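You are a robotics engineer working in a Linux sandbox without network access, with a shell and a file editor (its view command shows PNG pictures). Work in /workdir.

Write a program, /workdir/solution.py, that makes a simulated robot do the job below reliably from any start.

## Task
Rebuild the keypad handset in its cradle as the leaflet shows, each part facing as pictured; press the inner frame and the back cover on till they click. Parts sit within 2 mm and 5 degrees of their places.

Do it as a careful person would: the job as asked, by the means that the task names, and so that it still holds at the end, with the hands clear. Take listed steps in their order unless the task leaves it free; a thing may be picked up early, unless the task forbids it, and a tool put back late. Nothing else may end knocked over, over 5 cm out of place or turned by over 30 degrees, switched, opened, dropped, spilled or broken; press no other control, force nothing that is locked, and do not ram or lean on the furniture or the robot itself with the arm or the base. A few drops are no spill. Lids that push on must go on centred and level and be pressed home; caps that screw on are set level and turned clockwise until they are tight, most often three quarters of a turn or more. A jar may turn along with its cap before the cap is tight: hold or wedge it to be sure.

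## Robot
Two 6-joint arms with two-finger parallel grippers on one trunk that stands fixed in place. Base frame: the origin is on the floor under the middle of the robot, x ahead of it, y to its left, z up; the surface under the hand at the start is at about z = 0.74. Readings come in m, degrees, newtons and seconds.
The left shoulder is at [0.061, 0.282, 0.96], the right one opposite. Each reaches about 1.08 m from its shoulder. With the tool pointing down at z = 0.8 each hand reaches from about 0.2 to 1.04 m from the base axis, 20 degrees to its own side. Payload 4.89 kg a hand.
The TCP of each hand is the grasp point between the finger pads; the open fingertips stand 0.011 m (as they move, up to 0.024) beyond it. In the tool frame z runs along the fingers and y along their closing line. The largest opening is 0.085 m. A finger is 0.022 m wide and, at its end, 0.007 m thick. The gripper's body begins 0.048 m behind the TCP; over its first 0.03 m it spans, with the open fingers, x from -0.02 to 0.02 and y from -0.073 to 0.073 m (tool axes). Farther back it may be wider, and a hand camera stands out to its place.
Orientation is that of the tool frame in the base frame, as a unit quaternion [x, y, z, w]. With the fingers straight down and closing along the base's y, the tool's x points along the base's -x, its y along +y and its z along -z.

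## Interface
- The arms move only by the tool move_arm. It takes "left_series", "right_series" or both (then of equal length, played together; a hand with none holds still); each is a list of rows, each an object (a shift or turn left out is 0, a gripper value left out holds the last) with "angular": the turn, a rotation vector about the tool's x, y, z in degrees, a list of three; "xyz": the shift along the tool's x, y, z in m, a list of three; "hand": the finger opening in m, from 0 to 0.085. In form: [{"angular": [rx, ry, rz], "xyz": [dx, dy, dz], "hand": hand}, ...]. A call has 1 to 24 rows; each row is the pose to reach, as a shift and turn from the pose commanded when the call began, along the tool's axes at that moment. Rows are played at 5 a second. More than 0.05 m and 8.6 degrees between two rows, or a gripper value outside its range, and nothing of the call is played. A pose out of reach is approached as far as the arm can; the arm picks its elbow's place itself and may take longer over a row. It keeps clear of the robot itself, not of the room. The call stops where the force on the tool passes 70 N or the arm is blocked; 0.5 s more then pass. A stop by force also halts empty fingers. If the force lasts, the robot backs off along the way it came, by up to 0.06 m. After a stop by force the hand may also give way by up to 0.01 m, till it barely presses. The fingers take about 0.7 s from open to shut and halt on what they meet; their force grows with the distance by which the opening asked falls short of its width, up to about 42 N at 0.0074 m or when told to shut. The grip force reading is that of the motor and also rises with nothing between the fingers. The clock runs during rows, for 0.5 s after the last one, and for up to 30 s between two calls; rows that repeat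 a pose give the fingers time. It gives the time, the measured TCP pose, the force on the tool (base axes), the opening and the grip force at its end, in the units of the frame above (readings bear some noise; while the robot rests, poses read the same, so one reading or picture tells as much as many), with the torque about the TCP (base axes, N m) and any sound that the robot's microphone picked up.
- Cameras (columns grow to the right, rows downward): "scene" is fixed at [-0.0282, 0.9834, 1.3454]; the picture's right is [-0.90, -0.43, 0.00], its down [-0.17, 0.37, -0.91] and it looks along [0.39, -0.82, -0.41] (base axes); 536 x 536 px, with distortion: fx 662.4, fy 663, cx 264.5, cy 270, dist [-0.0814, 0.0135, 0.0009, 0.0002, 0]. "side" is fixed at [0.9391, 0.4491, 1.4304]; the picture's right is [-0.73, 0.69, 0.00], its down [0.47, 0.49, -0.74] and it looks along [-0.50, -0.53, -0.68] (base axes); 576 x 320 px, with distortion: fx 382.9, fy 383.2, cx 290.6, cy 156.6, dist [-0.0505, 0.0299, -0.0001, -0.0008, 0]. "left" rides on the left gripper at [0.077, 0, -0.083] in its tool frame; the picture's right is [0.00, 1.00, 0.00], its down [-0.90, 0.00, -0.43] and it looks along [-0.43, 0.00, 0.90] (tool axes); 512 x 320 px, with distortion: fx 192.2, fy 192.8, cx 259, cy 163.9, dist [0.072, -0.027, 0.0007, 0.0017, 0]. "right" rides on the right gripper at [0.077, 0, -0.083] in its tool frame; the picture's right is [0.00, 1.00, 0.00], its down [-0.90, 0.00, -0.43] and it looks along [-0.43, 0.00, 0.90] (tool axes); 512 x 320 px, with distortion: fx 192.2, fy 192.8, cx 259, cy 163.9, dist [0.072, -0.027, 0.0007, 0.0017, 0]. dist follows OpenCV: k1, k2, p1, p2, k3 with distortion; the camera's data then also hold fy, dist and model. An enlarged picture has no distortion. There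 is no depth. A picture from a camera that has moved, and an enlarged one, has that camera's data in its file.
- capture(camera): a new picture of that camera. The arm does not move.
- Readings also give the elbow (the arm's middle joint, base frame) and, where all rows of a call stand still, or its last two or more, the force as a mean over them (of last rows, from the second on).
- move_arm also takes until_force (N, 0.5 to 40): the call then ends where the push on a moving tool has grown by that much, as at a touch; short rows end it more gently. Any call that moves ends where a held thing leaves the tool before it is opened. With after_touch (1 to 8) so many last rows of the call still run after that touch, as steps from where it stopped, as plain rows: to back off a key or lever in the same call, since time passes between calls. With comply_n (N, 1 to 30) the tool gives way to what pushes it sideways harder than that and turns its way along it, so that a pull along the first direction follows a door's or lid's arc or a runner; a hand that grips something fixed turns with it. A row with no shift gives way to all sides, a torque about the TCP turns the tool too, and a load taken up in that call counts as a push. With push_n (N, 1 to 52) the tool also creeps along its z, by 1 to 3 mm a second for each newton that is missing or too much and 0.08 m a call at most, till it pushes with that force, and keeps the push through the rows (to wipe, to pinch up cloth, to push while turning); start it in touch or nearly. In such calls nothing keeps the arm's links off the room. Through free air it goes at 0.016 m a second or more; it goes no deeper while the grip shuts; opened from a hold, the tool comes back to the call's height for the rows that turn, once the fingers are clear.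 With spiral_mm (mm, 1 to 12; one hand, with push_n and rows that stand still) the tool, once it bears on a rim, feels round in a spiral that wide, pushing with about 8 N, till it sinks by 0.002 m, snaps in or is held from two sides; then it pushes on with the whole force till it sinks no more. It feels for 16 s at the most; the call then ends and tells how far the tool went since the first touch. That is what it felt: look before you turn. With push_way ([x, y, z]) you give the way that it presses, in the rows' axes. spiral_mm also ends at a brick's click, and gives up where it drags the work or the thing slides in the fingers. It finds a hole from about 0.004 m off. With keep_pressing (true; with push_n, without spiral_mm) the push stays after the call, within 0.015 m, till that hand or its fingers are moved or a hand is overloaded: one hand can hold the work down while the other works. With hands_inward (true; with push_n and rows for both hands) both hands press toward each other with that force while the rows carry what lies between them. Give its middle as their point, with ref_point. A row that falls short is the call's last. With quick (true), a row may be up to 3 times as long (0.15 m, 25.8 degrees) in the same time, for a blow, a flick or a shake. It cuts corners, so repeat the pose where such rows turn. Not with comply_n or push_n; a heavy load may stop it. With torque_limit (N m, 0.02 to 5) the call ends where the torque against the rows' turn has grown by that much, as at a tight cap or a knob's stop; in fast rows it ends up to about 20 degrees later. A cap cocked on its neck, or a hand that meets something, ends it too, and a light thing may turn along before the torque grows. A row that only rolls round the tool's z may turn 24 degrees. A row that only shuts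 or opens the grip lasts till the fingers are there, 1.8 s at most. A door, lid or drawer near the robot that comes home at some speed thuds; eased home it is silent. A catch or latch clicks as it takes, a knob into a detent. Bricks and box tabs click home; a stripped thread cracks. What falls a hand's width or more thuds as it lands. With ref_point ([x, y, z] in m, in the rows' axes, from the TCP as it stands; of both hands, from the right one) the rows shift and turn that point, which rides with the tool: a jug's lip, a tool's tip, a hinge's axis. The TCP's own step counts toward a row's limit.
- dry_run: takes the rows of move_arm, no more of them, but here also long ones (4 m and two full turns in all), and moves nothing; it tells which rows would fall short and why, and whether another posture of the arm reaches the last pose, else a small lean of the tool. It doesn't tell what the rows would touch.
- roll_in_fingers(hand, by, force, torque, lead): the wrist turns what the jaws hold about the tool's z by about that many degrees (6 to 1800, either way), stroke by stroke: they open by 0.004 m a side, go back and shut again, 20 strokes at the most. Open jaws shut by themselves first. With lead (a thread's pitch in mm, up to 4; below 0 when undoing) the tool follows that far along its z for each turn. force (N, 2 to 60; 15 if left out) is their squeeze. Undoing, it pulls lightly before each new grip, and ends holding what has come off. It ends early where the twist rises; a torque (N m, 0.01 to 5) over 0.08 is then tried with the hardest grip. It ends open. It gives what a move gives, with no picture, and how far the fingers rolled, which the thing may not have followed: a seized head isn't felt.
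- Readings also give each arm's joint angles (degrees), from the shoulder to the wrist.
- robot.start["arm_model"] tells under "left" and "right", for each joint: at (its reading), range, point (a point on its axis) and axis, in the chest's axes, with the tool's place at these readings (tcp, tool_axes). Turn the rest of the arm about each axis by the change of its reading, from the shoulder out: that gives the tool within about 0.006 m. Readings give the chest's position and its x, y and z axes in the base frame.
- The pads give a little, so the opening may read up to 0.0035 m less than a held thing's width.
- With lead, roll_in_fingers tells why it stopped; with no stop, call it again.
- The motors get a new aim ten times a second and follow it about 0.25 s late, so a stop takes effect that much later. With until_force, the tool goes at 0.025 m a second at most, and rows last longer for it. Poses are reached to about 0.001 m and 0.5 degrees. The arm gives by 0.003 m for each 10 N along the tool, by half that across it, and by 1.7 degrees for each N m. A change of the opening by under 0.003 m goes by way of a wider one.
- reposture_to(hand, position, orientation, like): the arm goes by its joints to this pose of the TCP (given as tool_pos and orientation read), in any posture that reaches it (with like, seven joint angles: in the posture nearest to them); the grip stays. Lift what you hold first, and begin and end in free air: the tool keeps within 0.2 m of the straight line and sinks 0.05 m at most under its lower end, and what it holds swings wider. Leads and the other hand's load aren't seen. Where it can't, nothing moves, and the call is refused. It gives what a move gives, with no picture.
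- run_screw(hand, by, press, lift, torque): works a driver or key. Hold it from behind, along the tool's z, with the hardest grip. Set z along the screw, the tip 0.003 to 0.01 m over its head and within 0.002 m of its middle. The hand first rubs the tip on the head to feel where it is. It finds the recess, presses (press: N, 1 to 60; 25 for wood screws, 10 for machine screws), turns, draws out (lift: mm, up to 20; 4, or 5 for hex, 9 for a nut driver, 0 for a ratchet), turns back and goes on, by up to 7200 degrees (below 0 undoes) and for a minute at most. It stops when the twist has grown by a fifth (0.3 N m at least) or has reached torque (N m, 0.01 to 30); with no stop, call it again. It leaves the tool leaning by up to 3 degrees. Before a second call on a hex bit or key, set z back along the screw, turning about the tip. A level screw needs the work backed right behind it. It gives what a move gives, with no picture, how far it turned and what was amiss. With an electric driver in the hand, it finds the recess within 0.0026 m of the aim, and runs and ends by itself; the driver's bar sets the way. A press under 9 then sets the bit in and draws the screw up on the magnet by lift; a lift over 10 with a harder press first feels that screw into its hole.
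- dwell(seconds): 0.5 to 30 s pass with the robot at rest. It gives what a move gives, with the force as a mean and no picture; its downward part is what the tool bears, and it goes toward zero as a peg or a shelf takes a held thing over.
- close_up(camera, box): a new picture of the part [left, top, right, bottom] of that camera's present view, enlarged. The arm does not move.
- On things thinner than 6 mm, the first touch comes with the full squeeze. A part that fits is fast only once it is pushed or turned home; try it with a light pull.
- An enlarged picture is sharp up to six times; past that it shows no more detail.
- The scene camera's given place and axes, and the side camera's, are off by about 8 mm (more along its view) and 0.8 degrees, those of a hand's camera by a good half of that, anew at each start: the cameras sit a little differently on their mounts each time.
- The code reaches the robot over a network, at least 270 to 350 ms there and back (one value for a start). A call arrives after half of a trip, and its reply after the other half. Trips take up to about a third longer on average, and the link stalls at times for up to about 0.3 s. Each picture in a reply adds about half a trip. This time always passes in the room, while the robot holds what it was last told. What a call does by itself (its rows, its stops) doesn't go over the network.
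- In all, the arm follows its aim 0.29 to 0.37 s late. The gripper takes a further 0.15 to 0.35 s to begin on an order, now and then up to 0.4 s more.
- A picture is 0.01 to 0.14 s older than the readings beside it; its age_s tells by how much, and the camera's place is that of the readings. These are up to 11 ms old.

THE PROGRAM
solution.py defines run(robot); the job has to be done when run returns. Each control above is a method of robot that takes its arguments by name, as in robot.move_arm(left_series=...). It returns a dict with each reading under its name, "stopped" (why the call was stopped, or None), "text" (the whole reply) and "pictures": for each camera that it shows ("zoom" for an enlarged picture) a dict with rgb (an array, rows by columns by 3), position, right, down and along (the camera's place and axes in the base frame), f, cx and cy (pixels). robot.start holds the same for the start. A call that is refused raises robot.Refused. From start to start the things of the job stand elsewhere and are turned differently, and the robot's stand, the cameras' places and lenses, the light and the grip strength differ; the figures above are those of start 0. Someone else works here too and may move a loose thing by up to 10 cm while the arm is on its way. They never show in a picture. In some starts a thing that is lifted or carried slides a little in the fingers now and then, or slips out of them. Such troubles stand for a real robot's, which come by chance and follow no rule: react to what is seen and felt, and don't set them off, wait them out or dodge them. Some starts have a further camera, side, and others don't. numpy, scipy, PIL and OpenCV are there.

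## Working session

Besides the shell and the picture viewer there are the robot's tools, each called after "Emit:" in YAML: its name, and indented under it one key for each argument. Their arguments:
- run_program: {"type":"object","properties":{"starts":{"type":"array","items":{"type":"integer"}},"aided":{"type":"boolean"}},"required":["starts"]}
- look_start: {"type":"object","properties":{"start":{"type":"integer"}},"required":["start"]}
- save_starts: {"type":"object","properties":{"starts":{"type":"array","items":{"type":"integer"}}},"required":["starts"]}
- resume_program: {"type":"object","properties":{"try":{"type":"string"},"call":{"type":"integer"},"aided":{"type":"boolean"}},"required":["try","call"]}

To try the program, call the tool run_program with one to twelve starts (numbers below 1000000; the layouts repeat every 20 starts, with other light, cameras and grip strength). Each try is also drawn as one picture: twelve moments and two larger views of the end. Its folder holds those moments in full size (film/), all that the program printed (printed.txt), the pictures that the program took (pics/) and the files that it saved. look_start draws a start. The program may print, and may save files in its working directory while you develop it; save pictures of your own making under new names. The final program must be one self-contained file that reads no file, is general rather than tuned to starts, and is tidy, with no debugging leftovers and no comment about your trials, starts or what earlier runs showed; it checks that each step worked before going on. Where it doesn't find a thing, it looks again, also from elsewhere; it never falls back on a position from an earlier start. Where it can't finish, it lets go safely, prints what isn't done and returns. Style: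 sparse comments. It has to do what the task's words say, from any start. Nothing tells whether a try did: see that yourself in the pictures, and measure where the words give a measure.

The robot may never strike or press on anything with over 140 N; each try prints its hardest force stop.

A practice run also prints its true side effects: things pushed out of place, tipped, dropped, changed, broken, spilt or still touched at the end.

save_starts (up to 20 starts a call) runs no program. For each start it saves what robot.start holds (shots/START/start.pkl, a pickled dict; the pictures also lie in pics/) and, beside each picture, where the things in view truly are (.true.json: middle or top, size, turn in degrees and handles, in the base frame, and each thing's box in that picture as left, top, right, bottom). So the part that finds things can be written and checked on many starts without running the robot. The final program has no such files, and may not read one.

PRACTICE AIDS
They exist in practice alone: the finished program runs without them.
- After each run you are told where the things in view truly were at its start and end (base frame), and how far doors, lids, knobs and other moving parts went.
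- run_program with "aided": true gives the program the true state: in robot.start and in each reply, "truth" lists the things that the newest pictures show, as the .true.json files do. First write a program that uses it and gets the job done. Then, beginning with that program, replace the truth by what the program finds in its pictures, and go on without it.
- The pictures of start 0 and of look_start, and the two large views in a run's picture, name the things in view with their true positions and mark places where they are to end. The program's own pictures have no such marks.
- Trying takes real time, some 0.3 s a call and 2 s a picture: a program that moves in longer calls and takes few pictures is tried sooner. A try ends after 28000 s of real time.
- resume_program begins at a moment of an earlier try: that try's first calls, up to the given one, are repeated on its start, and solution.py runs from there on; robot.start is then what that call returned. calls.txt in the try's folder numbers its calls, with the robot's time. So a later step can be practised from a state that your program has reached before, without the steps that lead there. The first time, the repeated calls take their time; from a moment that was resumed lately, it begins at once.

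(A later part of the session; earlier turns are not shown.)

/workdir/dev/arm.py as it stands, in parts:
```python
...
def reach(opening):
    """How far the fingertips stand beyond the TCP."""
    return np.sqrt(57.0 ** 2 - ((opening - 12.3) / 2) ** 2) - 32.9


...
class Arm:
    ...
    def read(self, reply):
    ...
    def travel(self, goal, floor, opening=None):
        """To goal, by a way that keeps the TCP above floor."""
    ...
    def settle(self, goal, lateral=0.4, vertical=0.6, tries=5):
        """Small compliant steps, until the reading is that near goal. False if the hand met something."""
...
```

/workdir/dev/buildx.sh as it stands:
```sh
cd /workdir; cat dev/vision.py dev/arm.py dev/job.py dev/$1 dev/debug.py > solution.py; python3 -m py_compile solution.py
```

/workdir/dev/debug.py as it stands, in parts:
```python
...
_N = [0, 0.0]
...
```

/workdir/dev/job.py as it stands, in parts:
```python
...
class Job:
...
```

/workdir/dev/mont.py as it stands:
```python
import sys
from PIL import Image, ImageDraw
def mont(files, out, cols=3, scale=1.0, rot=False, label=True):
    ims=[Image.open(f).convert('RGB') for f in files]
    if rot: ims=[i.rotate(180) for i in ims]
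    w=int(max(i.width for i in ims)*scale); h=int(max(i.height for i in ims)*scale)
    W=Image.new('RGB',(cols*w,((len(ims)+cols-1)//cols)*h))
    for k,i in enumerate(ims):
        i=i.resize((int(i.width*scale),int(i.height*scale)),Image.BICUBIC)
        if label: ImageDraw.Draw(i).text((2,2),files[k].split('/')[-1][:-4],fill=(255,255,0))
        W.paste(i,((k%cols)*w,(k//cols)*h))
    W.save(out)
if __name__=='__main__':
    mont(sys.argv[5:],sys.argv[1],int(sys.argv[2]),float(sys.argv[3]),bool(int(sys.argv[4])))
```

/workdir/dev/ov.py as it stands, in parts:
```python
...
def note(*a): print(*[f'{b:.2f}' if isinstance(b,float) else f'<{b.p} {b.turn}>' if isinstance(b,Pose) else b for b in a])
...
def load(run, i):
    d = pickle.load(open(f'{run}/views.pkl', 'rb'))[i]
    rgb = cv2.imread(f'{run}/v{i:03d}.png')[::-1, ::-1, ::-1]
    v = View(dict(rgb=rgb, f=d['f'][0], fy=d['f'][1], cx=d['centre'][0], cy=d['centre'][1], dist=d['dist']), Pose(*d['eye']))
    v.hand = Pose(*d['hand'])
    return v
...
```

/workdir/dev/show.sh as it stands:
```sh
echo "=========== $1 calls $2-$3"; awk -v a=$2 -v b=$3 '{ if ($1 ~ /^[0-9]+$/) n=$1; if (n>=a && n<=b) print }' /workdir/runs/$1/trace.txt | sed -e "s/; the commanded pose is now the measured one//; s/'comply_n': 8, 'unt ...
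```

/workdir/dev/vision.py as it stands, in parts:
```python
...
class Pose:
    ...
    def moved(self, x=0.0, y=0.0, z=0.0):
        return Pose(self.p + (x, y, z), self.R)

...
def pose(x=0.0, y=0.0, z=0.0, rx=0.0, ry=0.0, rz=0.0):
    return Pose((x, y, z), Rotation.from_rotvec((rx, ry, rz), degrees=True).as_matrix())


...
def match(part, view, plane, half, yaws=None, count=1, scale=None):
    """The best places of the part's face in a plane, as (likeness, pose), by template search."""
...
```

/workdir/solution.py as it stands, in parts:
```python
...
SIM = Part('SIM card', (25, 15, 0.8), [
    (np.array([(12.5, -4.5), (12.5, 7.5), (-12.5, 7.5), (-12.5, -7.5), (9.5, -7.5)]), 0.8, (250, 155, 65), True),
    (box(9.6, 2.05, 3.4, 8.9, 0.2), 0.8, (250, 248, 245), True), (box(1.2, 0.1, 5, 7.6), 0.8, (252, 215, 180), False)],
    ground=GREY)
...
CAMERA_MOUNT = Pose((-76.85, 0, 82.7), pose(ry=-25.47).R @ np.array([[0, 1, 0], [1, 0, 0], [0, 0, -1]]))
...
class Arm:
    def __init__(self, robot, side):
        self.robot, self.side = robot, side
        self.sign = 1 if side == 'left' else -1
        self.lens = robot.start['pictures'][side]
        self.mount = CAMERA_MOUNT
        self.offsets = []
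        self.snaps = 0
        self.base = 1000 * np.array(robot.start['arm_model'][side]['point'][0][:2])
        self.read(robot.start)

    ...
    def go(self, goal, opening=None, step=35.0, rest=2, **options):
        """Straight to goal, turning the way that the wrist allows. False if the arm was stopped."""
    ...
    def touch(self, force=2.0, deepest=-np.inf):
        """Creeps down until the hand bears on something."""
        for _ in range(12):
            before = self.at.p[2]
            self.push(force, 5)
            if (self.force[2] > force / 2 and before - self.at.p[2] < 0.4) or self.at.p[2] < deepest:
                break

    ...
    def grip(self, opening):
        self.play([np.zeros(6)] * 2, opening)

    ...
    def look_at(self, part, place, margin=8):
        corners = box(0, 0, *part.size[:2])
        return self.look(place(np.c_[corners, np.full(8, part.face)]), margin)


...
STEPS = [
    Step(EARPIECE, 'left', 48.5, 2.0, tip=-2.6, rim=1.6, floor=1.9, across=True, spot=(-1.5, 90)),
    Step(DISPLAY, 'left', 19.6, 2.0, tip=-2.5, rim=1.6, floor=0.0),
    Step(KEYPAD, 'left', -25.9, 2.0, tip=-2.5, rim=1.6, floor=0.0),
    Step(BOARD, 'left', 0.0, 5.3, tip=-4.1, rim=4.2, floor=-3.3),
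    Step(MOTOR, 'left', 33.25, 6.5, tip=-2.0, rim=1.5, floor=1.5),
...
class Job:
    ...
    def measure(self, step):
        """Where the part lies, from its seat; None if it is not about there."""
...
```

```bash
cd /workdir; cat > dev/e5.py <<'E'

def truth(robot, name, rep=None):
    tr = (rep or robot.start)['truth']
    if isinstance(tr, dict): tr = tr.get('things', sum([v for v in tr.values() if isinstance(v, list)], []))
    for t in tr:
        if name in t['name']:
            return 1000 * np.array(t['centre']), t['yaw'], t.get('tilt')

def run(robot):
    job = Job(robot)
    arm = job.arm = job.arms['right']
    p, yaw, _ = truth(robot, 'loudspeaker')
    w = 20
    goal = pose(p[0], p[1], 755 - 1.6 + reach(w))
    arm.travel(goal.moved(z=20), 830, opening=28)
    arm.settle(goal)
    def call(label, hands, moves=None, **opt):
        t = _N[1]
        rows = [{'xyz': [0, 0, (moves[i] if moves else 0) / 1000], 'hand': h / 1000} for i, h in enumerate(hands)]
        rep = robot.move_arm(right_series=rows, **opt)
        arm.read(rep)
        note(label, hands, moves, opt, 'dt', _N[1] - t, 'open', arm.opening, 'F', arm.squeeze, arm.at.p - goal.p, arm.stopped)
    def after():
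        arm.read(robot.dwell(seconds=0.7))
        note('      then', arm.opening, arm.squeeze)
    def regrip(o=17):
        call('open', [28, 28])
        call('grip', [o, o])
    try:
        regrip()
        call('a looser', [19]); after()
        regrip()
        call('b looser, moving', [19], [-0.2]); after()
        regrip()
        call('c w+1, moving', [21], [0.2]); after()
        regrip()
        call('d w+3.5, moving', [23.5], [-0.2]); after()
        regrip()
        call('e ramp', [17.5, 18, 18.5, 19, 19.5, 20, 20.4, 20.8]); after()
        regrip()
        call('f ramp moving', [17.5, 18, 18.5, 19, 19.5, 20, 20.4, 20.8], [0.1, 0, 0.1, 0, 0.1, 0, 0.1, 0]); after()
        regrip()
        call('g ramp far', [18, 19, 20, 20.5, 21, 21.5, 22, 23.5]); after()
        regrip(0)
        call('h hard then w+0.7', [20.7]); after()
        regrip(0)
        call('i hard then w+0.7 moving', [20.7], [0.2]); after()
        regrip(0)
        call('j hard then w-1', [19]); after()
        regrip(14)
        call('k 14 then w+0.7 moving', [20.7], [-0.2]); after()
        regrip()
        call('l comply', [20.8], [0.2], comply_n=8); after()
        regrip()
        call('m push', [20.8], None, push_n=1); after()
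    except Exception:
        note(_tb.format_exc())
E
sh dev/buildx.sh e5.py
```

```text
(no output)
```

Emit:
run_program:
  starts: [2]
  aided: true

```text
start 2: the program ran to its end; ended at 10 s after 5 calls; force stops 0; side effects: none; picture: runs/021_start2/film.png
truly, at the start (base frame, m): white keypad middle [0.363, 0.045, 0.756], turned -90.0 degrees; silver display middle [0.463, 0.045, 0.756], turned -90.0 degrees; small black earpiece middle [0.488, 0.115, 0.756], turned -90.0 degrees; green main board middle [0.413, 0.195, 0.756], turned -90.0 degrees; square phone camera middle [0.413, 0.115, 0.758], turned -90.0 degrees; round vibration motor middle [0.338, 0.115, 0.757], turned -90.0 degrees; gold loudspeaker middle [0.493, -0.22, 0.757], turned -90.0 degrees; orange sim card middle [0.428, -0.22, 0.755], turned -90.0 degrees; yellow battery middle [0.343, -0.22, 0.758], turned -90.0 degrees; grey inner frame middle [0.413, -0.145, 0.759], turned -90.0 degrees; blue back cover middle [0.345, -0.334, 0.755], turned -4.0 degrees; keypad phone leaflet middle [0.717, -0.092, 0.873], turned -89.0 degrees; blue front shell middle [0.413, -0.05, 0.767], turned -90.0 degrees; aluminium cradle middle [0.413, -0.05, 0.757], turned -90.0 degrees; green work board middle [0.413, -0.05, 0.747], turned -90.0 degrees
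truly, at the end (base frame, m): white keypad middle [0.363, 0.045, 0.756], turned -90.0 degrees; silver display middle [0.463, 0.045, 0.756], turned -90.0 degrees; small black earpiece middle [0.488, 0.115, 0.756], turned -90.0 degrees; green main board middle [0.413, 0.195, 0.756], turned -90.0 degrees; square phone camera middle [0.413, 0.115, 0.758], turned -90.0 degrees; round vibration motor middle [0.338, 0.115, 0.757], turned -90.0 degrees; gold loudspeaker middle [0.493, -0.22, 0.757], turned -90.0 degrees; orange sim card middle [0.428, -0.22, 0.755], turned -90.0 degrees; yellow battery middle [0.343, -0.22, 0.758], turned -90.0 degrees; grey inner frame middle [0.413, -0.145, 0.759], turned -90.0 degrees; blue back cover middle [0.345, -0.334, 0.755], turned -4.0 degrees; blue front shell middle [0.413, -0.05, 0.767], turned -90.0 degrees; aluminium cradle middle [0.413, -0.05, 0.757], turned -90.0 degrees; green work board middle [0.413, -0.05, 0.747], turned -90.0 degrees; keypad phone leaflet middle [0.717, -0.092, 0.873], turned -89.0 degrees
```

```bash
cd /workdir; grep -vE "\] open " runs/021_start2/log.txt | cut -c1-220
```

```text
[5 v-1 10s] Traceback (most recent call last):
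  File "solution.py", line 962, in run
    regrip()
    ~~~~~~^^
  File "solution.py", line 959, in regrip
    call('open', [28, 28])
    ~~~~^^^^^^^^^^^^^^^^^^
  File "solution.py", line 952, in call
    rep = robot.move_arm(right_series=rows, **opt)
  File "solution.py", line 1021, in call
    print(_N[0], _N[1], side, len(rows), np.array(rows[-1]['xyz']) * 1000, np.array(rows[-1]['angular']), rows[-1].get('hand'), {k: v for k, v in kw.items() if 'series' not in k}, '->', np.array(rep[side + '_tool_pos']) 
                                                                                    ~~~~~~~~^^^^^^^^^^^
KeyError: 'angular'
```

```bash
cd /workdir; sed -i "s/rows = \[{'xyz': \[0, 0, (moves/rows = [{'angular': [0, 0, 0], 'xyz': [0, 0, (moves/" dev/e5.py; sh dev/buildx.sh e5.py
```

```text
(no output)
```

Emit:
run_program:
  starts: [2]
  aided: true

```text
start 2: the program ran to its end; ended at 109 s after 57 calls; force stops 0; side effects: none; picture: runs/022_start2/film.png
truly, at the start (base frame, m): white keypad middle [0.363, 0.045, 0.756], turned -90.0 degrees; silver display middle [0.463, 0.045, 0.756], turned -90.0 degrees; small black earpiece middle [0.488, 0.115, 0.756], turned -90.0 degrees; green main board middle [0.413, 0.195, 0.756], turned -90.0 degrees; square phone camera middle [0.413, 0.115, 0.758], turned -90.0 degrees; round vibration motor middle [0.338, 0.115, 0.757], turned -90.0 degrees; gold loudspeaker middle [0.493, -0.22, 0.757], turned -90.0 degrees; orange sim card middle [0.428, -0.22, 0.755], turned -90.0 degrees; yellow battery middle [0.343, -0.22, 0.758], turned -90.0 degrees; grey inner frame middle [0.413, -0.145, 0.759], turned -90.0 degrees; blue back cover middle [0.345, -0.334, 0.755], turned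 -4.0 degrees; keypad phone leaflet middle [0.717, -0.092, 0.873], turned -89.0 degrees; blue front shell middle [0.413, -0.05, 0.767], turned -90.0 degrees; aluminium cradle middle [0.413, -0.05, 0.757], turned -90.0 degrees; green work board middle [0.413, -0.05, 0.747], turned -90.0 degrees
truly, at the end (base frame, m): white keypad middle [0.363, 0.045, 0.756], turned -90.0 degrees; silver display middle [0.463, 0.045, 0.756], turned -90.0 degrees; small black earpiece middle [0.488, 0.115, 0.756], turned -90.0 degrees; green main board middle [0.413, 0.195, 0.756], turned -90.0 degrees; square phone camera middle [0.413, 0.115, 0.758], turned -90.0 degrees; round vibration motor middle [0.338, 0.115, 0.757], turned -90.0 degrees; gold loudspeaker middle [0.494, -0.22, 0.757], turned -90.0 degrees; orange sim card middle [0.428, -0.22, 0.755], turned -90.0 degrees; yellow battery middle [0.343, -0.22, 0.758], turned -90.0 degrees; grey inner frame middle [0.413, -0.145, 0.759], turned -90.0 degrees; blue back cover middle [0.345, -0.334, 0.755], turned -4.0 degrees; blue front shell middle [0.413, -0.05, 0.767], turned -90.0 degrees; aluminium cradle middle [0.413, -0.05, 0.757], turned -90.0 degrees; green work board middle [0.413, -0.05, 0.747], turned -90.0 degrees; keypad phone leaflet middle [0.717, -0.092, 0.873], turned -89.0 degrees
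```

```bash
cd /workdir; grep -vE "\] open " runs/022_start2/log.txt | cut -c1-220
```

```text
[7 v-1 13s] grip (17 17) None {} dt 2.00 open 20.20 F 12.20 [-0.3  -0.1  -0.27] None
[8 v-1 15s] a looser (19) None {} dt 2.30 open 20.20 F 2.60 [-0.3  -0.1  -0.27] None
[9 v-1 17s]       then 20.20 1.80
[11 v-1 21s] grip (17 17) None {} dt 1.80 open 19.80 F 10.60 [-0.3  -0.1  -0.27] None
[12 v-1 23s] b looser, moving (19) (-0.20) {} dt 1.90 open 19.80 F 1.70 [-0.2   0.    0.53] None
[13 v-1 24s]       then 19.80 2.30
[15 v-1 28s] grip (17 17) None {} dt 1.80 open 19.90 F 11.20 [-0.2   0.    0.53] None
[16 v-1 30s] c w+1, moving (21) (0.20) {} dt 2.00 open 21.10 F 0.00 [-0.2   0.5  -0.47] None
[17 v-1 31s]       then 21.10 0.00
[19 v-1 35s] grip (17 17) None {} dt 1.80 open 20.20 F 11.90 [-0.2   0.5  -0.47] None
[20 v-1 37s] d w+3.5, moving (23.50) (-0.20) {} dt 1.70 open 23.20 F 0.00 [-0.2   0.5  -0.47] None
[21 v-1 38s]       then 23.20 0.10
[23 v-1 42s] grip (17 17) None {} dt 1.80 open 19.80 F 13.20 [-0.2   0.5  -0.47] None
[24 v-1 46s] e ramp (17.50 18 18.50 19 19.50 20 20.40 20.80) None {} dt 3.80 open 21.30 F 0.10 [-0.2   0.5  -0.47] None
[25 v-1 47s]       then 21.30 0.10
[27 v-1 51s] grip (17 17) None {} dt 1.80 open 20.00 F 10.00 [-0.2   0.5  -0.47] None
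[28 v-1 54s] f ramp moving (17.50 18 18.50 19 19.50 20 20.40 20.80) (0.10 0 0.10 0 0.10 0 0.10 0) {} dt 3.60 open 21.50 F 0.00 [-0.4   0.4   0.23] None
[29 v-1 56s]       then 21.50 0.20
[31 v-1 60s] grip (17 17) None {} dt 1.70 open 20.10 F 10.10 [-0.3   0.4   0.33] None
[32 v-1 63s] g ramp far (18 19 20 20.50 21 21.50 22 23.50) None {} dt 3.40 open 23.10 F 0.00 [-0.3   0.4   0.23] None
[33 v-1 64s]       then 23.10 0.00
[35 v-1 68s] grip (0 0) None {} dt 1.90 open 20.10 F 42.70 [-0.3   0.4   0.33] None
[36 v-1 70s] h hard then w+0.7 (20.70) None {} dt 1.80 open 20.40 F 0.00 [-0.4   0.4   0.33] None
[37 v-1 72s]       then 20.40 0.10
[39 v-1 75s] grip (0 0) None {} dt 2.00 open 19.80 F 42.80 [-0.3   0.4   0.33] None
[40 v-1 77s] i hard then w+0.7 moving (20.70) (0.20) {} dt 2.00 open 21.40 F 0.10 [-0.2  -0.6   0.33] None
[41 v-1 79s]       then 21.40 0.10
[43 v-1 83s] grip (0 0) None {} dt 2.10 open 19.90 F 42.80 [0.   0.4  0.33] None
[44 v-1 85s] j hard then w-1 (19) None {} dt 1.90 open 19.90 F 3.00 [0.   0.4  0.33] None
[45 v-1 86s]       then 19.90 2.40
[47 v-1 90s] grip (14 14) None {} dt 2.00 open 20.10 F 24.80 [-0.4  -0.5   0.43] None
[48 v-1 92s] k 14 then w+0.7 moving (20.70) (-0.20) {} dt 1.90 open 20.30 F 0.00 [-0.2   0.4   0.23] None
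[49 v-1 94s]       then 20.30 0.00
[51 v-1 98s] grip (17 17) None {} dt 2.30 open 20.10 F 12.00 [-0.3   0.4   0.23] None
[52 v-1 100s] l comply (20.80) (0.20) {'comply_n': 8} dt 2.30 open 20.50 F 0.10 [-0.3   0.4   0.23] None
[53 v-1 102s]       then 20.50 0.10
[55 v-1 105s] grip (17 17) None {} dt 1.80 open 20.30 F 12.00 [-0.3   0.4   0.23] None
[56 v-1 108s] m push (20.80) None {'push_n': 1} dt 2.40 open 21.00 F 0.20 [-0.1   0.5  -0.67] None
[57 v-1 109s]       then 21.00 0.00
```

```bash
cd /workdir; python3 - <<'E'
import re,glob
for d in sorted(glob.glob('runs/020_start*')):
    tr={}
    for l in open(d+'/trace.txt'):
        m=re.match(r'(\d+) ([\d.]+) (left|right) (\d+) .*?\] \[.*?\] (\S+) (\{.*\}) -> \[.*?\] \[.*?\] ([\d.]+) ([\d.]+) (.*)',l)
        if m: tr[int(m[1])]=(float(m[2]),m[5],float(m[7])*1000,float(m[8]),m[9][:60])
    out=[]
    for l in open(d+'/log.txt'):
        if 'DROP' in l:
            n=int(l[1:].split()[0])
            if n in tr and n+1 in tr:
                a,b,c=tr[n],tr[n+1],tr[n+2]
                out.append(f'{b[0]-a[0]:.1f}s {b[2]-float(b[1])*1000:+.1f}/{c[0]-b[0]:.1f}s {c[2]-float(c[1])*1000:+.1f}')
    print(d[-7:],' | '.join(out))
E
grep -h "grip" runs/019_start2/log.txt | head -30 | cut -c1-100
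```

```text
start11 2.2s +1.0/2.3s +0.2 | 2.2s +0.6/2.1s +0.0 | 2.2s +0.2/2.1s +0.3 | 2.1s -0.1/1.5s +0.2 | 2.1s +0.1/2.2s +0.0 | 2.1s +0.3/2.1s -0.3 | 2.1s +0.0/2.1s +0.1
start12 1.9s -0.3/1.3s +0.4 | 2.2s +0.7/1.9s -0.1 | 2.1s +0.3/2.0s +0.2 | 1.9s +0.2/1.4s -0.3 | 1.9s +0.1/2.0s -0.4 | 2.4s +0.8/1.9s -0.3 | 2.1s +0.5/1.9s -0.3
start13 2.3s +0.1/1.3s -0.5 | 2.2s +0.4/2.0s +0.2 | 2.0s +0.3/2.1s -0.3 | 2.0s +0.2/2.0s +0.0 | 2.0s +0.4/1.4s -0.1 | 2.0s +0.3/2.0s +0.1
start14 2.1s +0.0/1.9s -0.5 | 1.9s -0.2/1.3s +0.3 | 1.9s +0.1/1.9s -0.4 | 2.1s -0.3/1.4s +0.1 | 2.0s +0.8/2.0s -0.1 | 2.2s +0.6/2.0s -0.2 | 1.9s -0.8/1.5s -0.5
start15 1.9s +0.2/1.9s -0.7 | 1.9s +0.6/1.9s -0.2 | 2.0s +0.7/1.3s +0.0 | 1.9s -0.6/1.9s +0.3 | 1.9s -0.2/1.4s +0.3 | 2.8s +14.6/1.9s +0.3 | 2.1s +0.5/1.3s +0.0
start16 2.1s -0.5/1.9s +0.1 | 2.1s -0.3/2.1s +0.3 | 2.4s -0.3/2.1s +0.5 | 2.1s +0.3/1.5s +0.0 | 2.2s -0.2/1.4s +0.1 | 2.0s +0.2/1.5s -0.6 | 2.1s +0.1/2.1s -0.3
start17 2.2s -0.2/2.1s -0.7 | 2.2s +0.6/2.0s -0.2 | 2.0s +0.4/2.0s +0.0 | 2.1s +0.3/1.4s -0.3 | 2.0s -0.4/1.5s +0.3 | 2.1s +5.8/1.3s +0.0 | 2.2s +0.4/1.4s +0.1
_start2 1.4s +0.6/1.6s +0.1 | 2.2s +0.4/2.2s +0.0 | 2.2s +0.3/2.1s -0.1 | 2.3s +0.2/2.0s -0.4 | 2.2s +0.4/2.2s -0.2 | 2.0s +0.4/2.2s +0.3 | 2.1s +0.4/2.1s +0.2
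_start6 2.0s +0.4/1.2s -0.4 | 1.9s +0.6/1.8s +0.1 | 1.8s +0.7/1.3s +0.0 | 1.9s +0.1/1.8s +0.0 | 1.3s +2.6/1.8s +0.2 | 2.0s +0.8/1.9s -0.2 | 2.1s +0.5/1.9s -0.3
_start7 2.1s -0.2/2.1s +0.6 | 2.0s +0.5/2.1s -0.1 | 2.0s +0.6/1.4s -0.4 | 2.0s +0.3/2.1s -0.3 | 2.1s -0.2/1.5s -0.1 | 2.3s +0.3/1.4s +0.0
_start8 2.0s +0.2/1.3s -0.2 | 1.9s -0.1/1.9s +0.2 | 2.0s +0.1/1.9s +0.2 | 2.1s +0.4/1.3s -0.5 | 1.9s +0.1/1.3s +0.1 | 1.9s -0.4/2.0s +0.5 | 1.9s +0.9/1.4s -0.1
_start9 2.1s -0.3/1.6s +0.0 | 2.0s +0.3/2.0s -0.3 | 2.1s +0.7/1.4s -0.1 | 2.0s +0.2/2.1s -0.2 | 2.1s +0.2/1.4s -0.1 | 2.0s +2.5/1.6s +0.2
[46 v14 98s] grip 40 1 2.60 40.10 0.00
[47 v14 100s] grip 41.20 1 2.00 46.60 0.00
[48 v14 102s] grip 42.40 1 1.80 43.00 0.10
[49 v14 104s] grip 46.40 1 1.90 46.40 0.10
[50 v14 106s] grip 50.40 1 1.90 50.60 0.10
[51 v14 108s] grip 49.20 1 2.00 64.70 0.00
[52 v14 109s] grip 48 1 1.20 47.40 0.10
[53 v14 111s] grip 44 1 1.90 43.40 0.00
[54 v14 113s] grip 40 1 1.90 39.60 0.10
[55 v14 114s] grip 40 1 1.20 39.60 0.00
[61 v15 124s] gripped 38.20 11.70 <[ 0.08 -0.19  0.16] [ 0.23  0.   -0.1 ]>
[63 v16 126s] grip 35 1 1.80 38.20 12.00
[64 v16 128s] grip 39.20 1 1.90 39.70 0.10
[65 v16 129s] grip 39.20 1 1.20 39.70 0.00
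[66 v16 130s] grip 46 1 1.70 46.20 0.10
[71 v17 138s] gripped 38.20 12.30 <[0.45 0.49 0.06] [-0.34  0.11  0.1 ]>
[73 v18 140s] grip 35 1 1.90 38.20 11.80
[74 v18 141s] grip 41.50 1 1.40 41.20 0.10
[75 v18 143s] grip 41.50 1 1.50 41.20 0.10
[76 v18 144s] grip 46 1 1.60 46.30 0.10
[81 v19 152s] gripped 37.80 8.20 <[0.24 0.1  0.37] [0.34 0.11 0.06]>
[83 v20 154s] grip 35 1 1.90 37.80 9.40
[84 v20 156s] grip 38.80 1 2.10 38.80 0.10
[85 v20 157s] grip 38.80 1 1.20 38.80 0.10
[86 v20 158s] grip 46 1 1.60 45.50 0.10
[92 v21 168s] gripped 38.30 11.10 <[-0.33  0.09  0.36] [ 0.11 -0.23 -0.02]>
[94 v22 170s] grip 35 1 1.90 38.30 11.50
[95 v22 172s] grip 40.00 1 2.00 40.40 0.00
[96 v22 173s] grip 40.00 1 1.20 40.40 0.00
[97 v22 174s] grip 46 1 1.50 46.40 0.00
```

```bash
cd /workdir; sed -n 360,368p runs/020_start17/calls.txt | cut -c1-150; grep -E "calib <|calib \[|track" runs/020_start17/log.txt | cut -c1-220 | sed -n '1,3p;9,13p'; sh dev/show.sh 020_start17 355 372; python3 - <<'E'
import pickle
d=pickle.load(open('/workdir/shots/17/start.pkl','rb'))
print(d['arm_model']['right']['point'][0], d['arm_model']['left']['point'][0])
E
```

```text
360 584.0 s move_arm
361 586.2 s move_arm
362 586.6 s close_up
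363 588.6 s move_arm
364 589.0 s close_up
365 591.3 s move_arm
366 593.0 s move_arm
367 594.3 s move_arm
368 596.3 s move_arm
[21 v6 42s] calib [ 1.4  -0.06  3.35  0.12 -0.14  0.02  1.04  1.1   0.03 -0.06] <[462.82  50.01 762.03] [ 0.    0.   -0.15]> 0.07 764.03 [ 0.25 -0.62 -0.05]
[40 v12 82s] calib [ 0.02 -1.08 -4.81 -0.17  0.06 -0.12 -2.55  0.18 -0.1   0.14] <[462.99  49.84 761.93] [ 0.    0.   -0.15]> 0.07 763.93 [1.14 0.91 0.01]
[43 v13 85s] track <[-0.12 -0.1  -0.  ] [ 0.   -0.   -0.04]> 1.00 [462.87  49.74 761.98]
[264 v68 431s] track <[-0.14 -0.21 -0.  ] [ 0.    0.   -0.02]> 0.73 [462.3   49.87 761.98]
[303 v78 492s] track <[0.96 0.36 0.  ] [-0.   -0.    0.01]> 0.84 [463.27  50.23 761.98]
[340 v87 552s] track <[0.05 0.07 0.  ] [-0.   -0.   -0.05]> 0.79 [463.32  50.3  761.98]
[374 v96 608s] track <[-0.11  0.14  0.  ] [ 0.   -0.    0.05]> 0.56 [463.21  50.44 761.98]
[389 v99 634s] track <[ 0.24 -0.1   0.  ] [ 0.   -0.    0.03]> 0.52 [463.46  50.34 761.98]
=========== 020_start17 calls 355-372
355 close_up {'right', 'box': [212, 177, 303, 233]} []
      TRUE orange sim card [460.  51. 784.] (-90.0, 0)
356 577.2 right 2 [ 0.8  -0.29  6.9 ] [0. 0. 0.] None {C} -> [459.8  50.5 795.6] [0.3, -0.5, 0.7] 0.0146 6.7 []
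357 578.6 right 2 [ 0.45 -0.17 -0.13] [ 0.23 -0.15  0.  ] None {C} -> [458.9  49.9 795.7] [0.4, 0.4, 0.2] 0.0146 6.9 []
358 580.8 right 2 [0. 0. 0.] [0. 0. 0.] 0.016 {} -> [458.9  49.9 795.6] [-0.1, -0.1, 0.4] 0.0164 0.1 []
359 582.2 right 2 [0. 0. 0.] [0. 0. 0.] 0.0195 {} -> [458.9  49.9 795.6] [-0.4, 0.8, -0.4] 0.0196 0.0 []
360 584.0 right 4 [  0.02   0.05 -12.  ] [0. 0. 0.] None {C} -> [458.8  49.8 808.1] [1.2, -0.1, -0.7] 0.0196 0.0 []
361 586.2 right 3 [ -0.15   0.57 -11.48] [ 0.23 -0.11  0.23] 0.07 {} -> [458.5  49.7 819.2] [0.4, 0.7, -0.1] 0.0702 0.1 []
362 close_up {'right', 'box': [207, 149, 310, 213]} []
      TRUE gold loudspeaker [421.  50. 772.] (-90.0, 0)
      TRUE orange sim card [459.  52. 771.] (-90.0, 5)
363 588.6 right 4 [-45.36   0.76  -0.42] [-0.14  0.07 -0.23] 0.07 {} -> [504.   48.8 819.6] [-0.8, 0.1, -0.1] 0.0702 0.1 []
364 close_up {'right', 'box': [201, 85, 318, 158]} []
365 591.3 right 2 [44.51  3.1   5.47] [-0.16  0.1  -0.09] 0.0 {} -> [461.   54.3 815.2] [1.5, -0.4, 0.2] 0.0001 19.4 []
366 593.0 right 3 [ 1.58 -2.21  9.41] [ 0.34 -0.12  0.28] 0.0 {} -> [458.5  53.  805.4] [-0.1, -1.0, 0.1] 0.0001 19.7 []
367 594.3 right 2 [-0.87 -0.83  6.63] [0. 0. 0.] None {C} -> [459.4  51.5 798.4] [-1.6, -0.5, -0.9] 0.0001 19.8 []
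368 596.3 right 5 [0. 0. 0.] [0. 0. 0.] None {'push_n': 2.5} -> [459.7  51.3 794.9] [-0.9, -1.0, 5.1] 0.0001 19.6 []
369 598.3 right 5 [0. 0. 0.] [0. 0. 0.] None {'push_n': 2.5} -> [459.9  51.3 795. ] [-1.1, -1.7, 2.0] 0.0001 19.7 []
370 603.4 right 21 [ 0.56 -2.51  0.  ] [0.   0.   0.12] None {'push_n': 2} -> [459.2  49.2 794.7] [0.1, -1.5, 2.6] 0.0001 19.1 []
371 605.0 right 3 [ -0.06  -0.03 -15.  ] [0. 0. 0.] None {} -> [459.8  49.9 809.9] [0.2, 0.7, -0.1] 0.0001 19.1 []
372 606.3 right 1 [-0.02 -0.01 -4.08] [0. 0. 0.] None {} -> [459.1  50.5 812.8] [0.4, -0.3, -1.2] 0.0001 19.8 []
[355 v93 575s] in hand [-0.04  0.06  0.05] 0.98 0.98 14.60
[357 v93 579s] DROP <[-0.06 -0.17  6.76] [0.23 0.17 0.37]> [458.91  50.15 776.24] [0.4 0.4 0.2] None
[358 v93 581s] down <[-0.06 -0.17  6.66] [0.23 0.17 0.37]> [-0.1 -0.1  0.4] 1
[364 v95 589s] find SIM card 2 <[459.4   52.15 770.14] [ 5.52 -0.96 -0.16]> 0.99 0.76
[364 v95 589s] RESULT SIM card <[0.42 1.83 0.66] [ 5.52 -0.95  0.12]>
[369 v95 598s] NUDGE SIM card 0.95 [-1.1 -1.7  2. ]
[370 v95 603s]    nudged 0.65
[0.06, -0.42, 0.0] [0.06, 0.42, 0.0]
```

```bash
cd /workdir; python3 dev/mont.py /tmp/m.png 2 1.6 0 runs/020_start17/v094.png runs/020_start17/v095.png runs/020_start15/v094.png runs/020_start15/v095.png
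```

```text
(no output)
```

View /tmp/m.png

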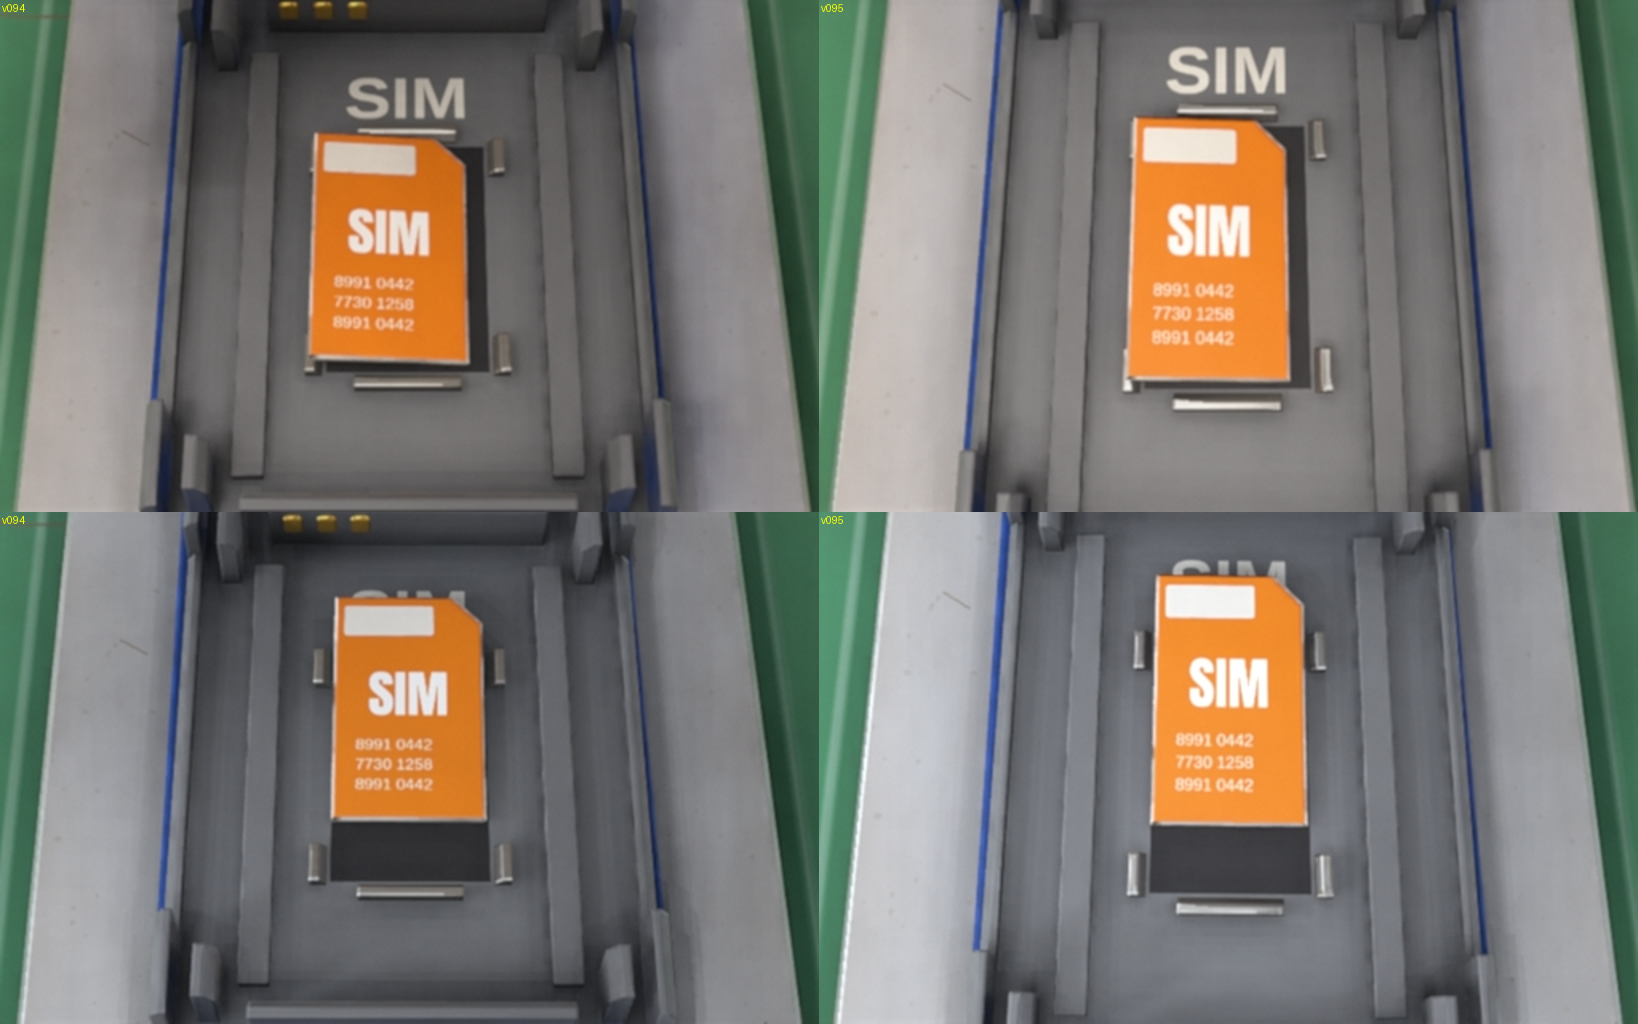

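```bash
cd /workdir; cat > dev/res.py <<'E'

def resumed(robot, run, names):
    """A Job as it stood in an earlier try."""
    start = dict(robot.start)
    start['pictures'] = {s: robot.capture(camera=s)['pictures'][s] for s in ('left', 'right')}
    start['arm_model'] = {'left': {'point': [[0.06, 0.42, 0]]}, 'right': {'point': [[0.06, -0.42, 0]]}}
    start.update({k: v for k, v in robot.dwell(seconds=0.5).items() if k != 'pictures'})
    robot.start = start
    job = Job(robot)
    for side, x, off in zip(('right', 'left'), run['mounts'], run['offsets']):
        job.arms[side].mount = CAMERA_MOUNT * pose(*x[:6])
        job.arms[side].offsets = [np.array(off)] * 30
    job.shell = pose(*run['shell'])
    job.middle = job.shell.p[:2]
    job.cruise = job.shell.p[2] + 52
    job.done = STEPS[:[s.part.name for s in STEPS].index(names)]
    job.arm = job.arms[STEPS[len(job.done)].side]
    return job, STEPS[len(job.done)]
E
cat > dev/mkres.py <<'E'
import re,sys
run,call,exp=sys.argv[1],int(sys.argv[2]),sys.argv[3]
mounts,offs,shell=[],[],None
for l in open(f'/workdir/runs/{run}/log.txt'):
    n=int(l[1:].split()[0]) if l.startswith('[') and l[1].isdigit() else 0
    if n>call: break
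    g=[[float(v) for v in s.split()] for s in re.findall(r'\[([-\d. ]+)\]',l)]
    if '] calib [' in l: mounts.append(g[0]); offs.append(g[-1])
    if '] track' in l: shell=g[-1]
src=''.join(open(f'/workdir/dev/{n}.py').read() for n in ('vision','arm','job','res'))+f"\nRUN = {dict(mounts=mounts,offsets=offs,shell=shell)}\n"+open('/workdir/dev/'+exp).read()+open('/workdir/dev/debug.py').read()
open('/workdir/solution.py','w').write(src); compile(src,'s','exec'); print(mounts,offs,shell)
E
cat > dev/e6.py <<'E'

def run(robot):
  try:
    job, step = resumed(robot, RUN, 'SIM card')
    arm = job.arm
    for k in range(3):
        off = job.measure(step)
        seat = job.shell * step.seat
        across = abs(off.p[0]) > abs(off.p[1])
        w = 25 if across else 15
        o = w + 2 * abs(off.p[0 if across else 1]) + 5
        goal = seat * (pose(0, 4, 1.5 + reach(o), rz=-90) if across else pose(off.p[0], 0, 1.5 + reach(o)))
        arm.travel(goal.moved(z=10), job.cruise, opening=o)
        arm.settle(goal.moved(z=3), 0.4, 1)
        arm.touch(2)
        note('touched', arm.at.p - goal.p, arm.force, arm.opening)
        arm.grip(w - 3)
        note('closed', arm.at.p - goal.p, arm.force, arm.opening, arm.squeeze)
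        arm.look_at(SIM, seat, 12)
        arm.grip(w + 5)
        arm.go(arm.at.moved(z=15), step=5, rest=0)
        off = job.measure(step)
        if np.abs(off.p[:2]).max() < 1.1 and off.tilt < 2.5:
            break
  except Exception:
    note(_tb.format_exc())
E
python3 dev/mkres.py 020_start17 364 e6.py
```

```text
[[1.4, -0.06, 3.35, 0.12, -0.14, 0.02, 1.04, 1.1, 0.03, -0.06], [0.02, -1.08, -4.81, -0.17, 0.06, -0.12, -2.55, 0.18, -0.1, 0.14]] [[0.25, -0.62, -0.05], [1.14, 0.91, 0.01]] [463.32, 50.3, 761.98]
```

Emit:
resume_program:
  try: "020_start17"
  call: 364
  aided: true

```text
start 17: the program ran to its end; ended at 619 s after 21 calls; force stops 0; side effects: none; picture: runs/023_start17/film.png
truly, at the start (base frame, m): white keypad middle [0.413, 0.145, 0.756], turned -90.0 degrees; silver display middle [0.513, 0.145, 0.756], turned -90.0 degrees; small black earpiece middle [0.538, 0.215, 0.756], turned -90.0 degrees; green main board middle [0.463, 0.295, 0.756], turned -90.0 degrees; square phone camera middle [0.463, 0.215, 0.758], turned -90.0 degrees; round vibration motor middle [0.388, 0.215, 0.757], turned -90.0 degrees; gold loudspeaker middle [0.543, -0.12, 0.757], turned -90.0 degrees; orange sim card middle [0.478, -0.12, 0.755], turned -90.0 degrees; yellow battery middle [0.393, -0.12, 0.758], turned -90.0 degrees; grey inner frame middle [0.463, -0.045, 0.759], turned -90.0 degrees; blue back cover middle [0.42, -0.242, 0.755], turned -53.0 degrees; keypad phone leaflet middle [0.739, -0.026, 0.873], turned -94.0 degrees; blue front shell middle [0.463, 0.05, 0.767], turned -90.0 degrees; aluminium cradle middle [0.463, 0.05, 0.757], turned -90.0 degrees; green work board middle [0.463, 0.05, 0.747], turned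 -90.0 degrees
truly, at the end (base frame, m): white keypad middle [0.437, 0.05, 0.765], turned -90.0 degrees; silver display middle [0.483, 0.05, 0.765], turned -90.0 degrees; green main board middle [0.463, 0.05, 0.768], turned -90.0 degrees; square phone camera middle [0.51, 0.05, 0.772], turned -90.0 degrees; round vibration motor middle [0.496, 0.049, 0.77], turned -90.0 degrees; gold loudspeaker middle [0.421, 0.05, 0.772], turned -90.0 degrees; orange sim card middle [0.459, 0.05, 0.77], turned -90.0 degrees; yellow battery middle [0.393, -0.12, 0.758], turned -90.0 degrees; grey inner frame middle [0.464, 0.05, 0.772], turned -90.0 degrees; blue back cover middle [0.42, -0.242, 0.755], turned -53.0 degrees; blue front shell middle [0.464, 0.05, 0.767], turned -90.0 degrees; aluminium cradle middle [0.463, 0.05, 0.757], turned -90.0 degrees; green work board middle [0.463, 0.05, 0.747], turned -90.0 degrees; keypad phone leaflet middle [0.739, -0.026, 0.873], turned -94.0 degrees
```

```bash
cd /workdir; d=$(ls -d runs/023*); echo $d; cut -c1-200 $d/log.txt; grep TRUE $d/trace.txt | grep sim
```

```text
runs/023_start17
[7 v1 596s] find SIM card 2 <[459.32  52.15 770.46] [ 5.69 -0.69 -0.19]> 1.00 0.75
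[7 v1 596s] RESULT SIM card <[0.35 1.85 0.98] [ 5.69 -0.69 -0.19]>
[13 v1 607s] touched [-0.22  0.1  -0.19] [-0.3  0.5  2.3] 23.60
[14 v1 610s] closed [-0.42  0.1   0.01] [ 0.2 -0.9  2.4] 11.30 1.40
[21 v4 618s] find SIM card 2 <[459.2   49.94 770.03] [ 0.7  -0.05 -0.46]> 0.99 0.77
[21 v4 618s] RESULT SIM card <[ 0.23 -0.36  0.55] [ 0.7  -0.05 -0.46]>
      TRUE orange sim card [459.  52. 771.] (-90.0, 5)
      TRUE orange sim card [459.  51. 770.] (-90.0, 0)
      TRUE orange sim card [459.  50. 770.] (-90.0, 0)
```

```bash
cd /workdir; python3 dev/mkres.py 020_start15 360 e6.py
```

```text
[[2.71, 1.01, 0.84, 0.34, -0.18, -0.06, 0.26, 2.36, -0.07, -0.02], [0.8, -1.7, -5.74, 0.27, -0.03, 0.08, -4.7, 0.86, 0.1, -0.1]] [[0.11, -0.5, -0.02], [0.97, 0.54, 0.03]] [412.59, 50.05, 761.98]
```

Emit:
resume_program:
  try: "020_start15"
  call: 360
  aided: true

```text
start 15: the program ran to its end; ended at 652 s after 61 calls; force stops 0; side effects: none; picture: runs/024_start15/film.png
truly, at the start (base frame, m): white keypad middle [0.363, 0.145, 0.756], turned -90.0 degrees; silver display middle [0.463, 0.145, 0.756], turned -90.0 degrees; small black earpiece middle [0.488, 0.215, 0.756], turned -90.0 degrees; green main board middle [0.413, 0.295, 0.756], turned -90.0 degrees; square phone camera middle [0.413, 0.215, 0.758], turned -90.0 degrees; round vibration motor middle [0.338, 0.215, 0.757], turned -90.0 degrees; gold loudspeaker middle [0.493, -0.12, 0.757], turned -90.0 degrees; orange sim card middle [0.428, -0.12, 0.755], turned -90.0 degrees; yellow battery middle [0.343, -0.12, 0.758], turned -90.0 degrees; grey inner frame middle [0.413, -0.045, 0.759], turned -90.0 degrees; blue back cover middle [0.375, -0.228, 0.755], turned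 91.0 degrees; keypad phone leaflet middle [0.711, 0.059, 0.873], turned -86.0 degrees; yellow spares carton middle [0.917, -0.422, 0.815], turned -86.0 degrees; white spares carton middle [0.92, -0.415, 0.785], turned -93.0 degrees; blue front shell middle [0.413, 0.05, 0.767], turned -90.0 degrees; aluminium cradle middle [0.413, 0.05, 0.757], turned -90.0 degrees
truly, at the end (base frame, m): white keypad middle [0.388, 0.05, 0.765], turned -90.0 degrees; silver display middle [0.433, 0.05, 0.765], turned -90.0 degrees; green main board middle [0.414, 0.05, 0.768], turned -90.0 degrees; square phone camera middle [0.461, 0.05, 0.772], turned -89.0 degrees; round vibration motor middle [0.447, 0.05, 0.77], turned -91.0 degrees; gold loudspeaker middle [0.371, 0.05, 0.772], turned -90.0 degrees; orange sim card middle [0.415, 0.05, 0.771], turned -91.0 degrees; yellow battery middle [0.343, -0.12, 0.758], turned -90.0 degrees; grey inner frame middle [0.414, 0.05, 0.772], turned -90.0 degrees; blue back cover middle [0.375, -0.228, 0.755], turned 91.0 degrees; blue front shell middle [0.414, 0.05, 0.767], turned -90.0 degrees; aluminium cradle middle [0.413, 0.05, 0.757], turned -90.0 degrees; green work board middle [0.413, 0.05, 0.747], turned -90.0 degrees; keypad phone leaflet middle [0.711, 0.059, 0.873], turned -86.0 degrees
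```

```bash
cd /workdir; d=$(ls -d runs/024*); echo $d; cut -c1-200 $d/log.txt; grep TRUE $d/trace.txt | grep sim
```

```text
runs/024_start15
[7 v1 568s] find SIM card 2 <[414.52  50.23 770.06] [ 0.12 -4.48 -0.72]> 0.94 0.77
[7 v1 568s] RESULT SIM card <[6.28 0.18 0.58] [ 0.12 -4.48 -0.72]>
[11 v1 577s] touched [0.06 0.75 4.36] [0.6 0.  1.8] 42.80
[12 v1 579s] closed [0.16 0.65 4.16] [-0.3  0.4  1. ] 22.10 0.20
[20 v4 589s] find SIM card 2 <[415.19  50.24 770.05] [-0.06 -4.37 -0.71]> 0.94 0.76
[20 v4 589s] RESULT SIM card <[6.95 0.19 0.57] [-0.06 -4.37 -0.71]>
[24 v6 594s] find SIM card 2 <[415.1   50.3  770.14] [ 0.2  -4.18 -0.65]> 0.94 0.76
[24 v6 594s] RESULT SIM card <[6.86 0.25 0.66] [ 0.2  -4.18 -0.65]>
[33 v6 610s] touched [-0.24 -0.15  5.23] [ 0.4 -0.1  1.3] 44.10
[34 v6 612s] closed [-0.14 -0.15  4.23] [0.2 0.  0. ] 21.80 0.20
[41 v9 621s] find SIM card 2 <[415.13  50.26 770.25] [ 0.57 -4.11 -0.65]> 0.97 0.76
[41 v9 621s] RESULT SIM card <[6.89 0.21 0.77] [ 0.57 -4.11 -0.65]>
[45 v11 626s] find SIM card 2 <[415.54  50.36 769.56] [ 0.18 -4.76 -0.61]> 0.94 0.77
[45 v11 626s] RESULT SIM card <[7.3  0.31 0.08] [ 0.18 -4.76 -0.61]>
[53 v11 640s] touched [0.36 0.25 4.86] [ 0.7 -0.3  2.4] 44.70
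[54 v11 642s] closed [-0.34 -0.75  4.26] [ 0.6 -0.6  0.4] 21.30 0.00
[61 v14 652s] find SIM card 2 <[415.23  50.08 770.33] [ 0.29 -3.99 -0.7 ]> 0.95 0.76
[61 v14 652s] RESULT SIM card <[6.99 0.03 0.85] [ 0.29 -3.99 -0.7 ]>
      TRUE orange sim card [415.  50. 771.] (-91.0, 3)
```

```bash
cd /workdir; cat > dev/e6.py <<'E'

def run(robot):
  try:
    job, step = resumed(robot, RUN, 'SIM card')
    arm = job.arm
    for k in range(2):
        off = job.measure(step)
        seat = job.shell * step.seat
        w = 15
        o = w + 2 * abs(off.p[1]) + 5
        goal = seat * pose(off.p[0], 0, 1.4 + reach(o))
        arm.travel(goal.moved(z=10), job.cruise, opening=o)
        arm.settle(goal.moved(z=3), 0.4, 1)
        arm.touch(2)
        note('touched', arm.at.p - goal.p, arm.force, arm.opening)
        arm.grip(w - 3)
        note('closed', arm.at.p - goal.p, arm.force, arm.opening, arm.squeeze)
        arm.look_at(SIM, seat, 12)
        if arm.opening > w - 1.5:
            goal = seat * pose(0, 0, 1.4 + reach(o) + 0.5)
            arm.settle(goal, 0.3, 0.7)
            note('moved', arm.at.p - goal.p, arm.force, arm.opening, arm.squeeze, arm.stopped)
            arm.look_at(SIM, seat, 12)
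        arm.grip(w + 5)
        arm.go(arm.at.moved(z=15), step=5, rest=0)
        off = job.measure(step)
        if np.abs(off.p[:2]).max() < 1.1 and off.tilt < 2.5:
            break
  except Exception:
    note(_tb.format_exc())
E
python3 dev/mkres.py 020_start15 360 e6.py
```

```text
[[2.71, 1.01, 0.84, 0.34, -0.18, -0.06, 0.26, 2.36, -0.07, -0.02], [0.8, -1.7, -5.74, 0.27, -0.03, 0.08, -4.7, 0.86, 0.1, -0.1]] [[0.11, -0.5, -0.02], [0.97, 0.54, 0.03]] [412.59, 50.05, 761.98]
```

Emit:
resume_program:
  try: "020_start15"
  call: 360
  aided: true

```text
start 15: the program ran to its end; ended at 619 s after 42 calls; force stops 0; side effects: none; picture: runs/025_start15/film.png
truly, at the start (base frame, m): white keypad middle [0.363, 0.145, 0.756], turned -90.0 degrees; silver display middle [0.463, 0.145, 0.756], turned -90.0 degrees; small black earpiece middle [0.488, 0.215, 0.756], turned -90.0 degrees; green main board middle [0.413, 0.295, 0.756], turned -90.0 degrees; square phone camera middle [0.413, 0.215, 0.758], turned -90.0 degrees; round vibration motor middle [0.338, 0.215, 0.757], turned -90.0 degrees; gold loudspeaker middle [0.493, -0.12, 0.757], turned -90.0 degrees; orange sim card middle [0.428, -0.12, 0.755], turned -90.0 degrees; yellow battery middle [0.343, -0.12, 0.758], turned -90.0 degrees; grey inner frame middle [0.413, -0.045, 0.759], turned -90.0 degrees; blue back cover middle [0.375, -0.228, 0.755], turned 91.0 degrees; keypad phone leaflet middle [0.711, 0.059, 0.873], turned -86.0 degrees; yellow spares carton middle [0.917, -0.422, 0.815], turned -86.0 degrees; white spares carton middle [0.92, -0.415, 0.785], turned -93.0 degrees; blue front shell middle [0.413, 0.05, 0.767], turned -90.0 degrees; aluminium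 cradle middle [0.413, 0.05, 0.757], turned -90.0 degrees
truly, at the end (base frame, m): green main board middle [0.413, 0.05, 0.768], turned -90.0 degrees; square phone camera middle [0.461, 0.05, 0.772], turned -89.0 degrees; round vibration motor middle [0.447, 0.05, 0.77], turned -91.0 degrees; gold loudspeaker middle [0.37, 0.051, 0.772], turned -90.0 degrees; orange sim card middle [0.414, 0.05, 0.771], turned -90.0 degrees; yellow battery middle [0.343, -0.12, 0.758], turned -90.0 degrees; grey inner frame middle [0.413, 0.051, 0.772], turned -90.0 degrees; blue back cover middle [0.375, -0.228, 0.755], turned 91.0 degrees; blue front shell middle [0.413, 0.051, 0.767], turned -90.0 degrees; aluminium cradle middle [0.413, 0.05, 0.757], turned -90.0 degrees; green work board middle [0.413, 0.05, 0.747], turned -90.0 degrees; keypad phone leaflet middle [0.711, 0.059, 0.873], turned -86.0 degrees
```

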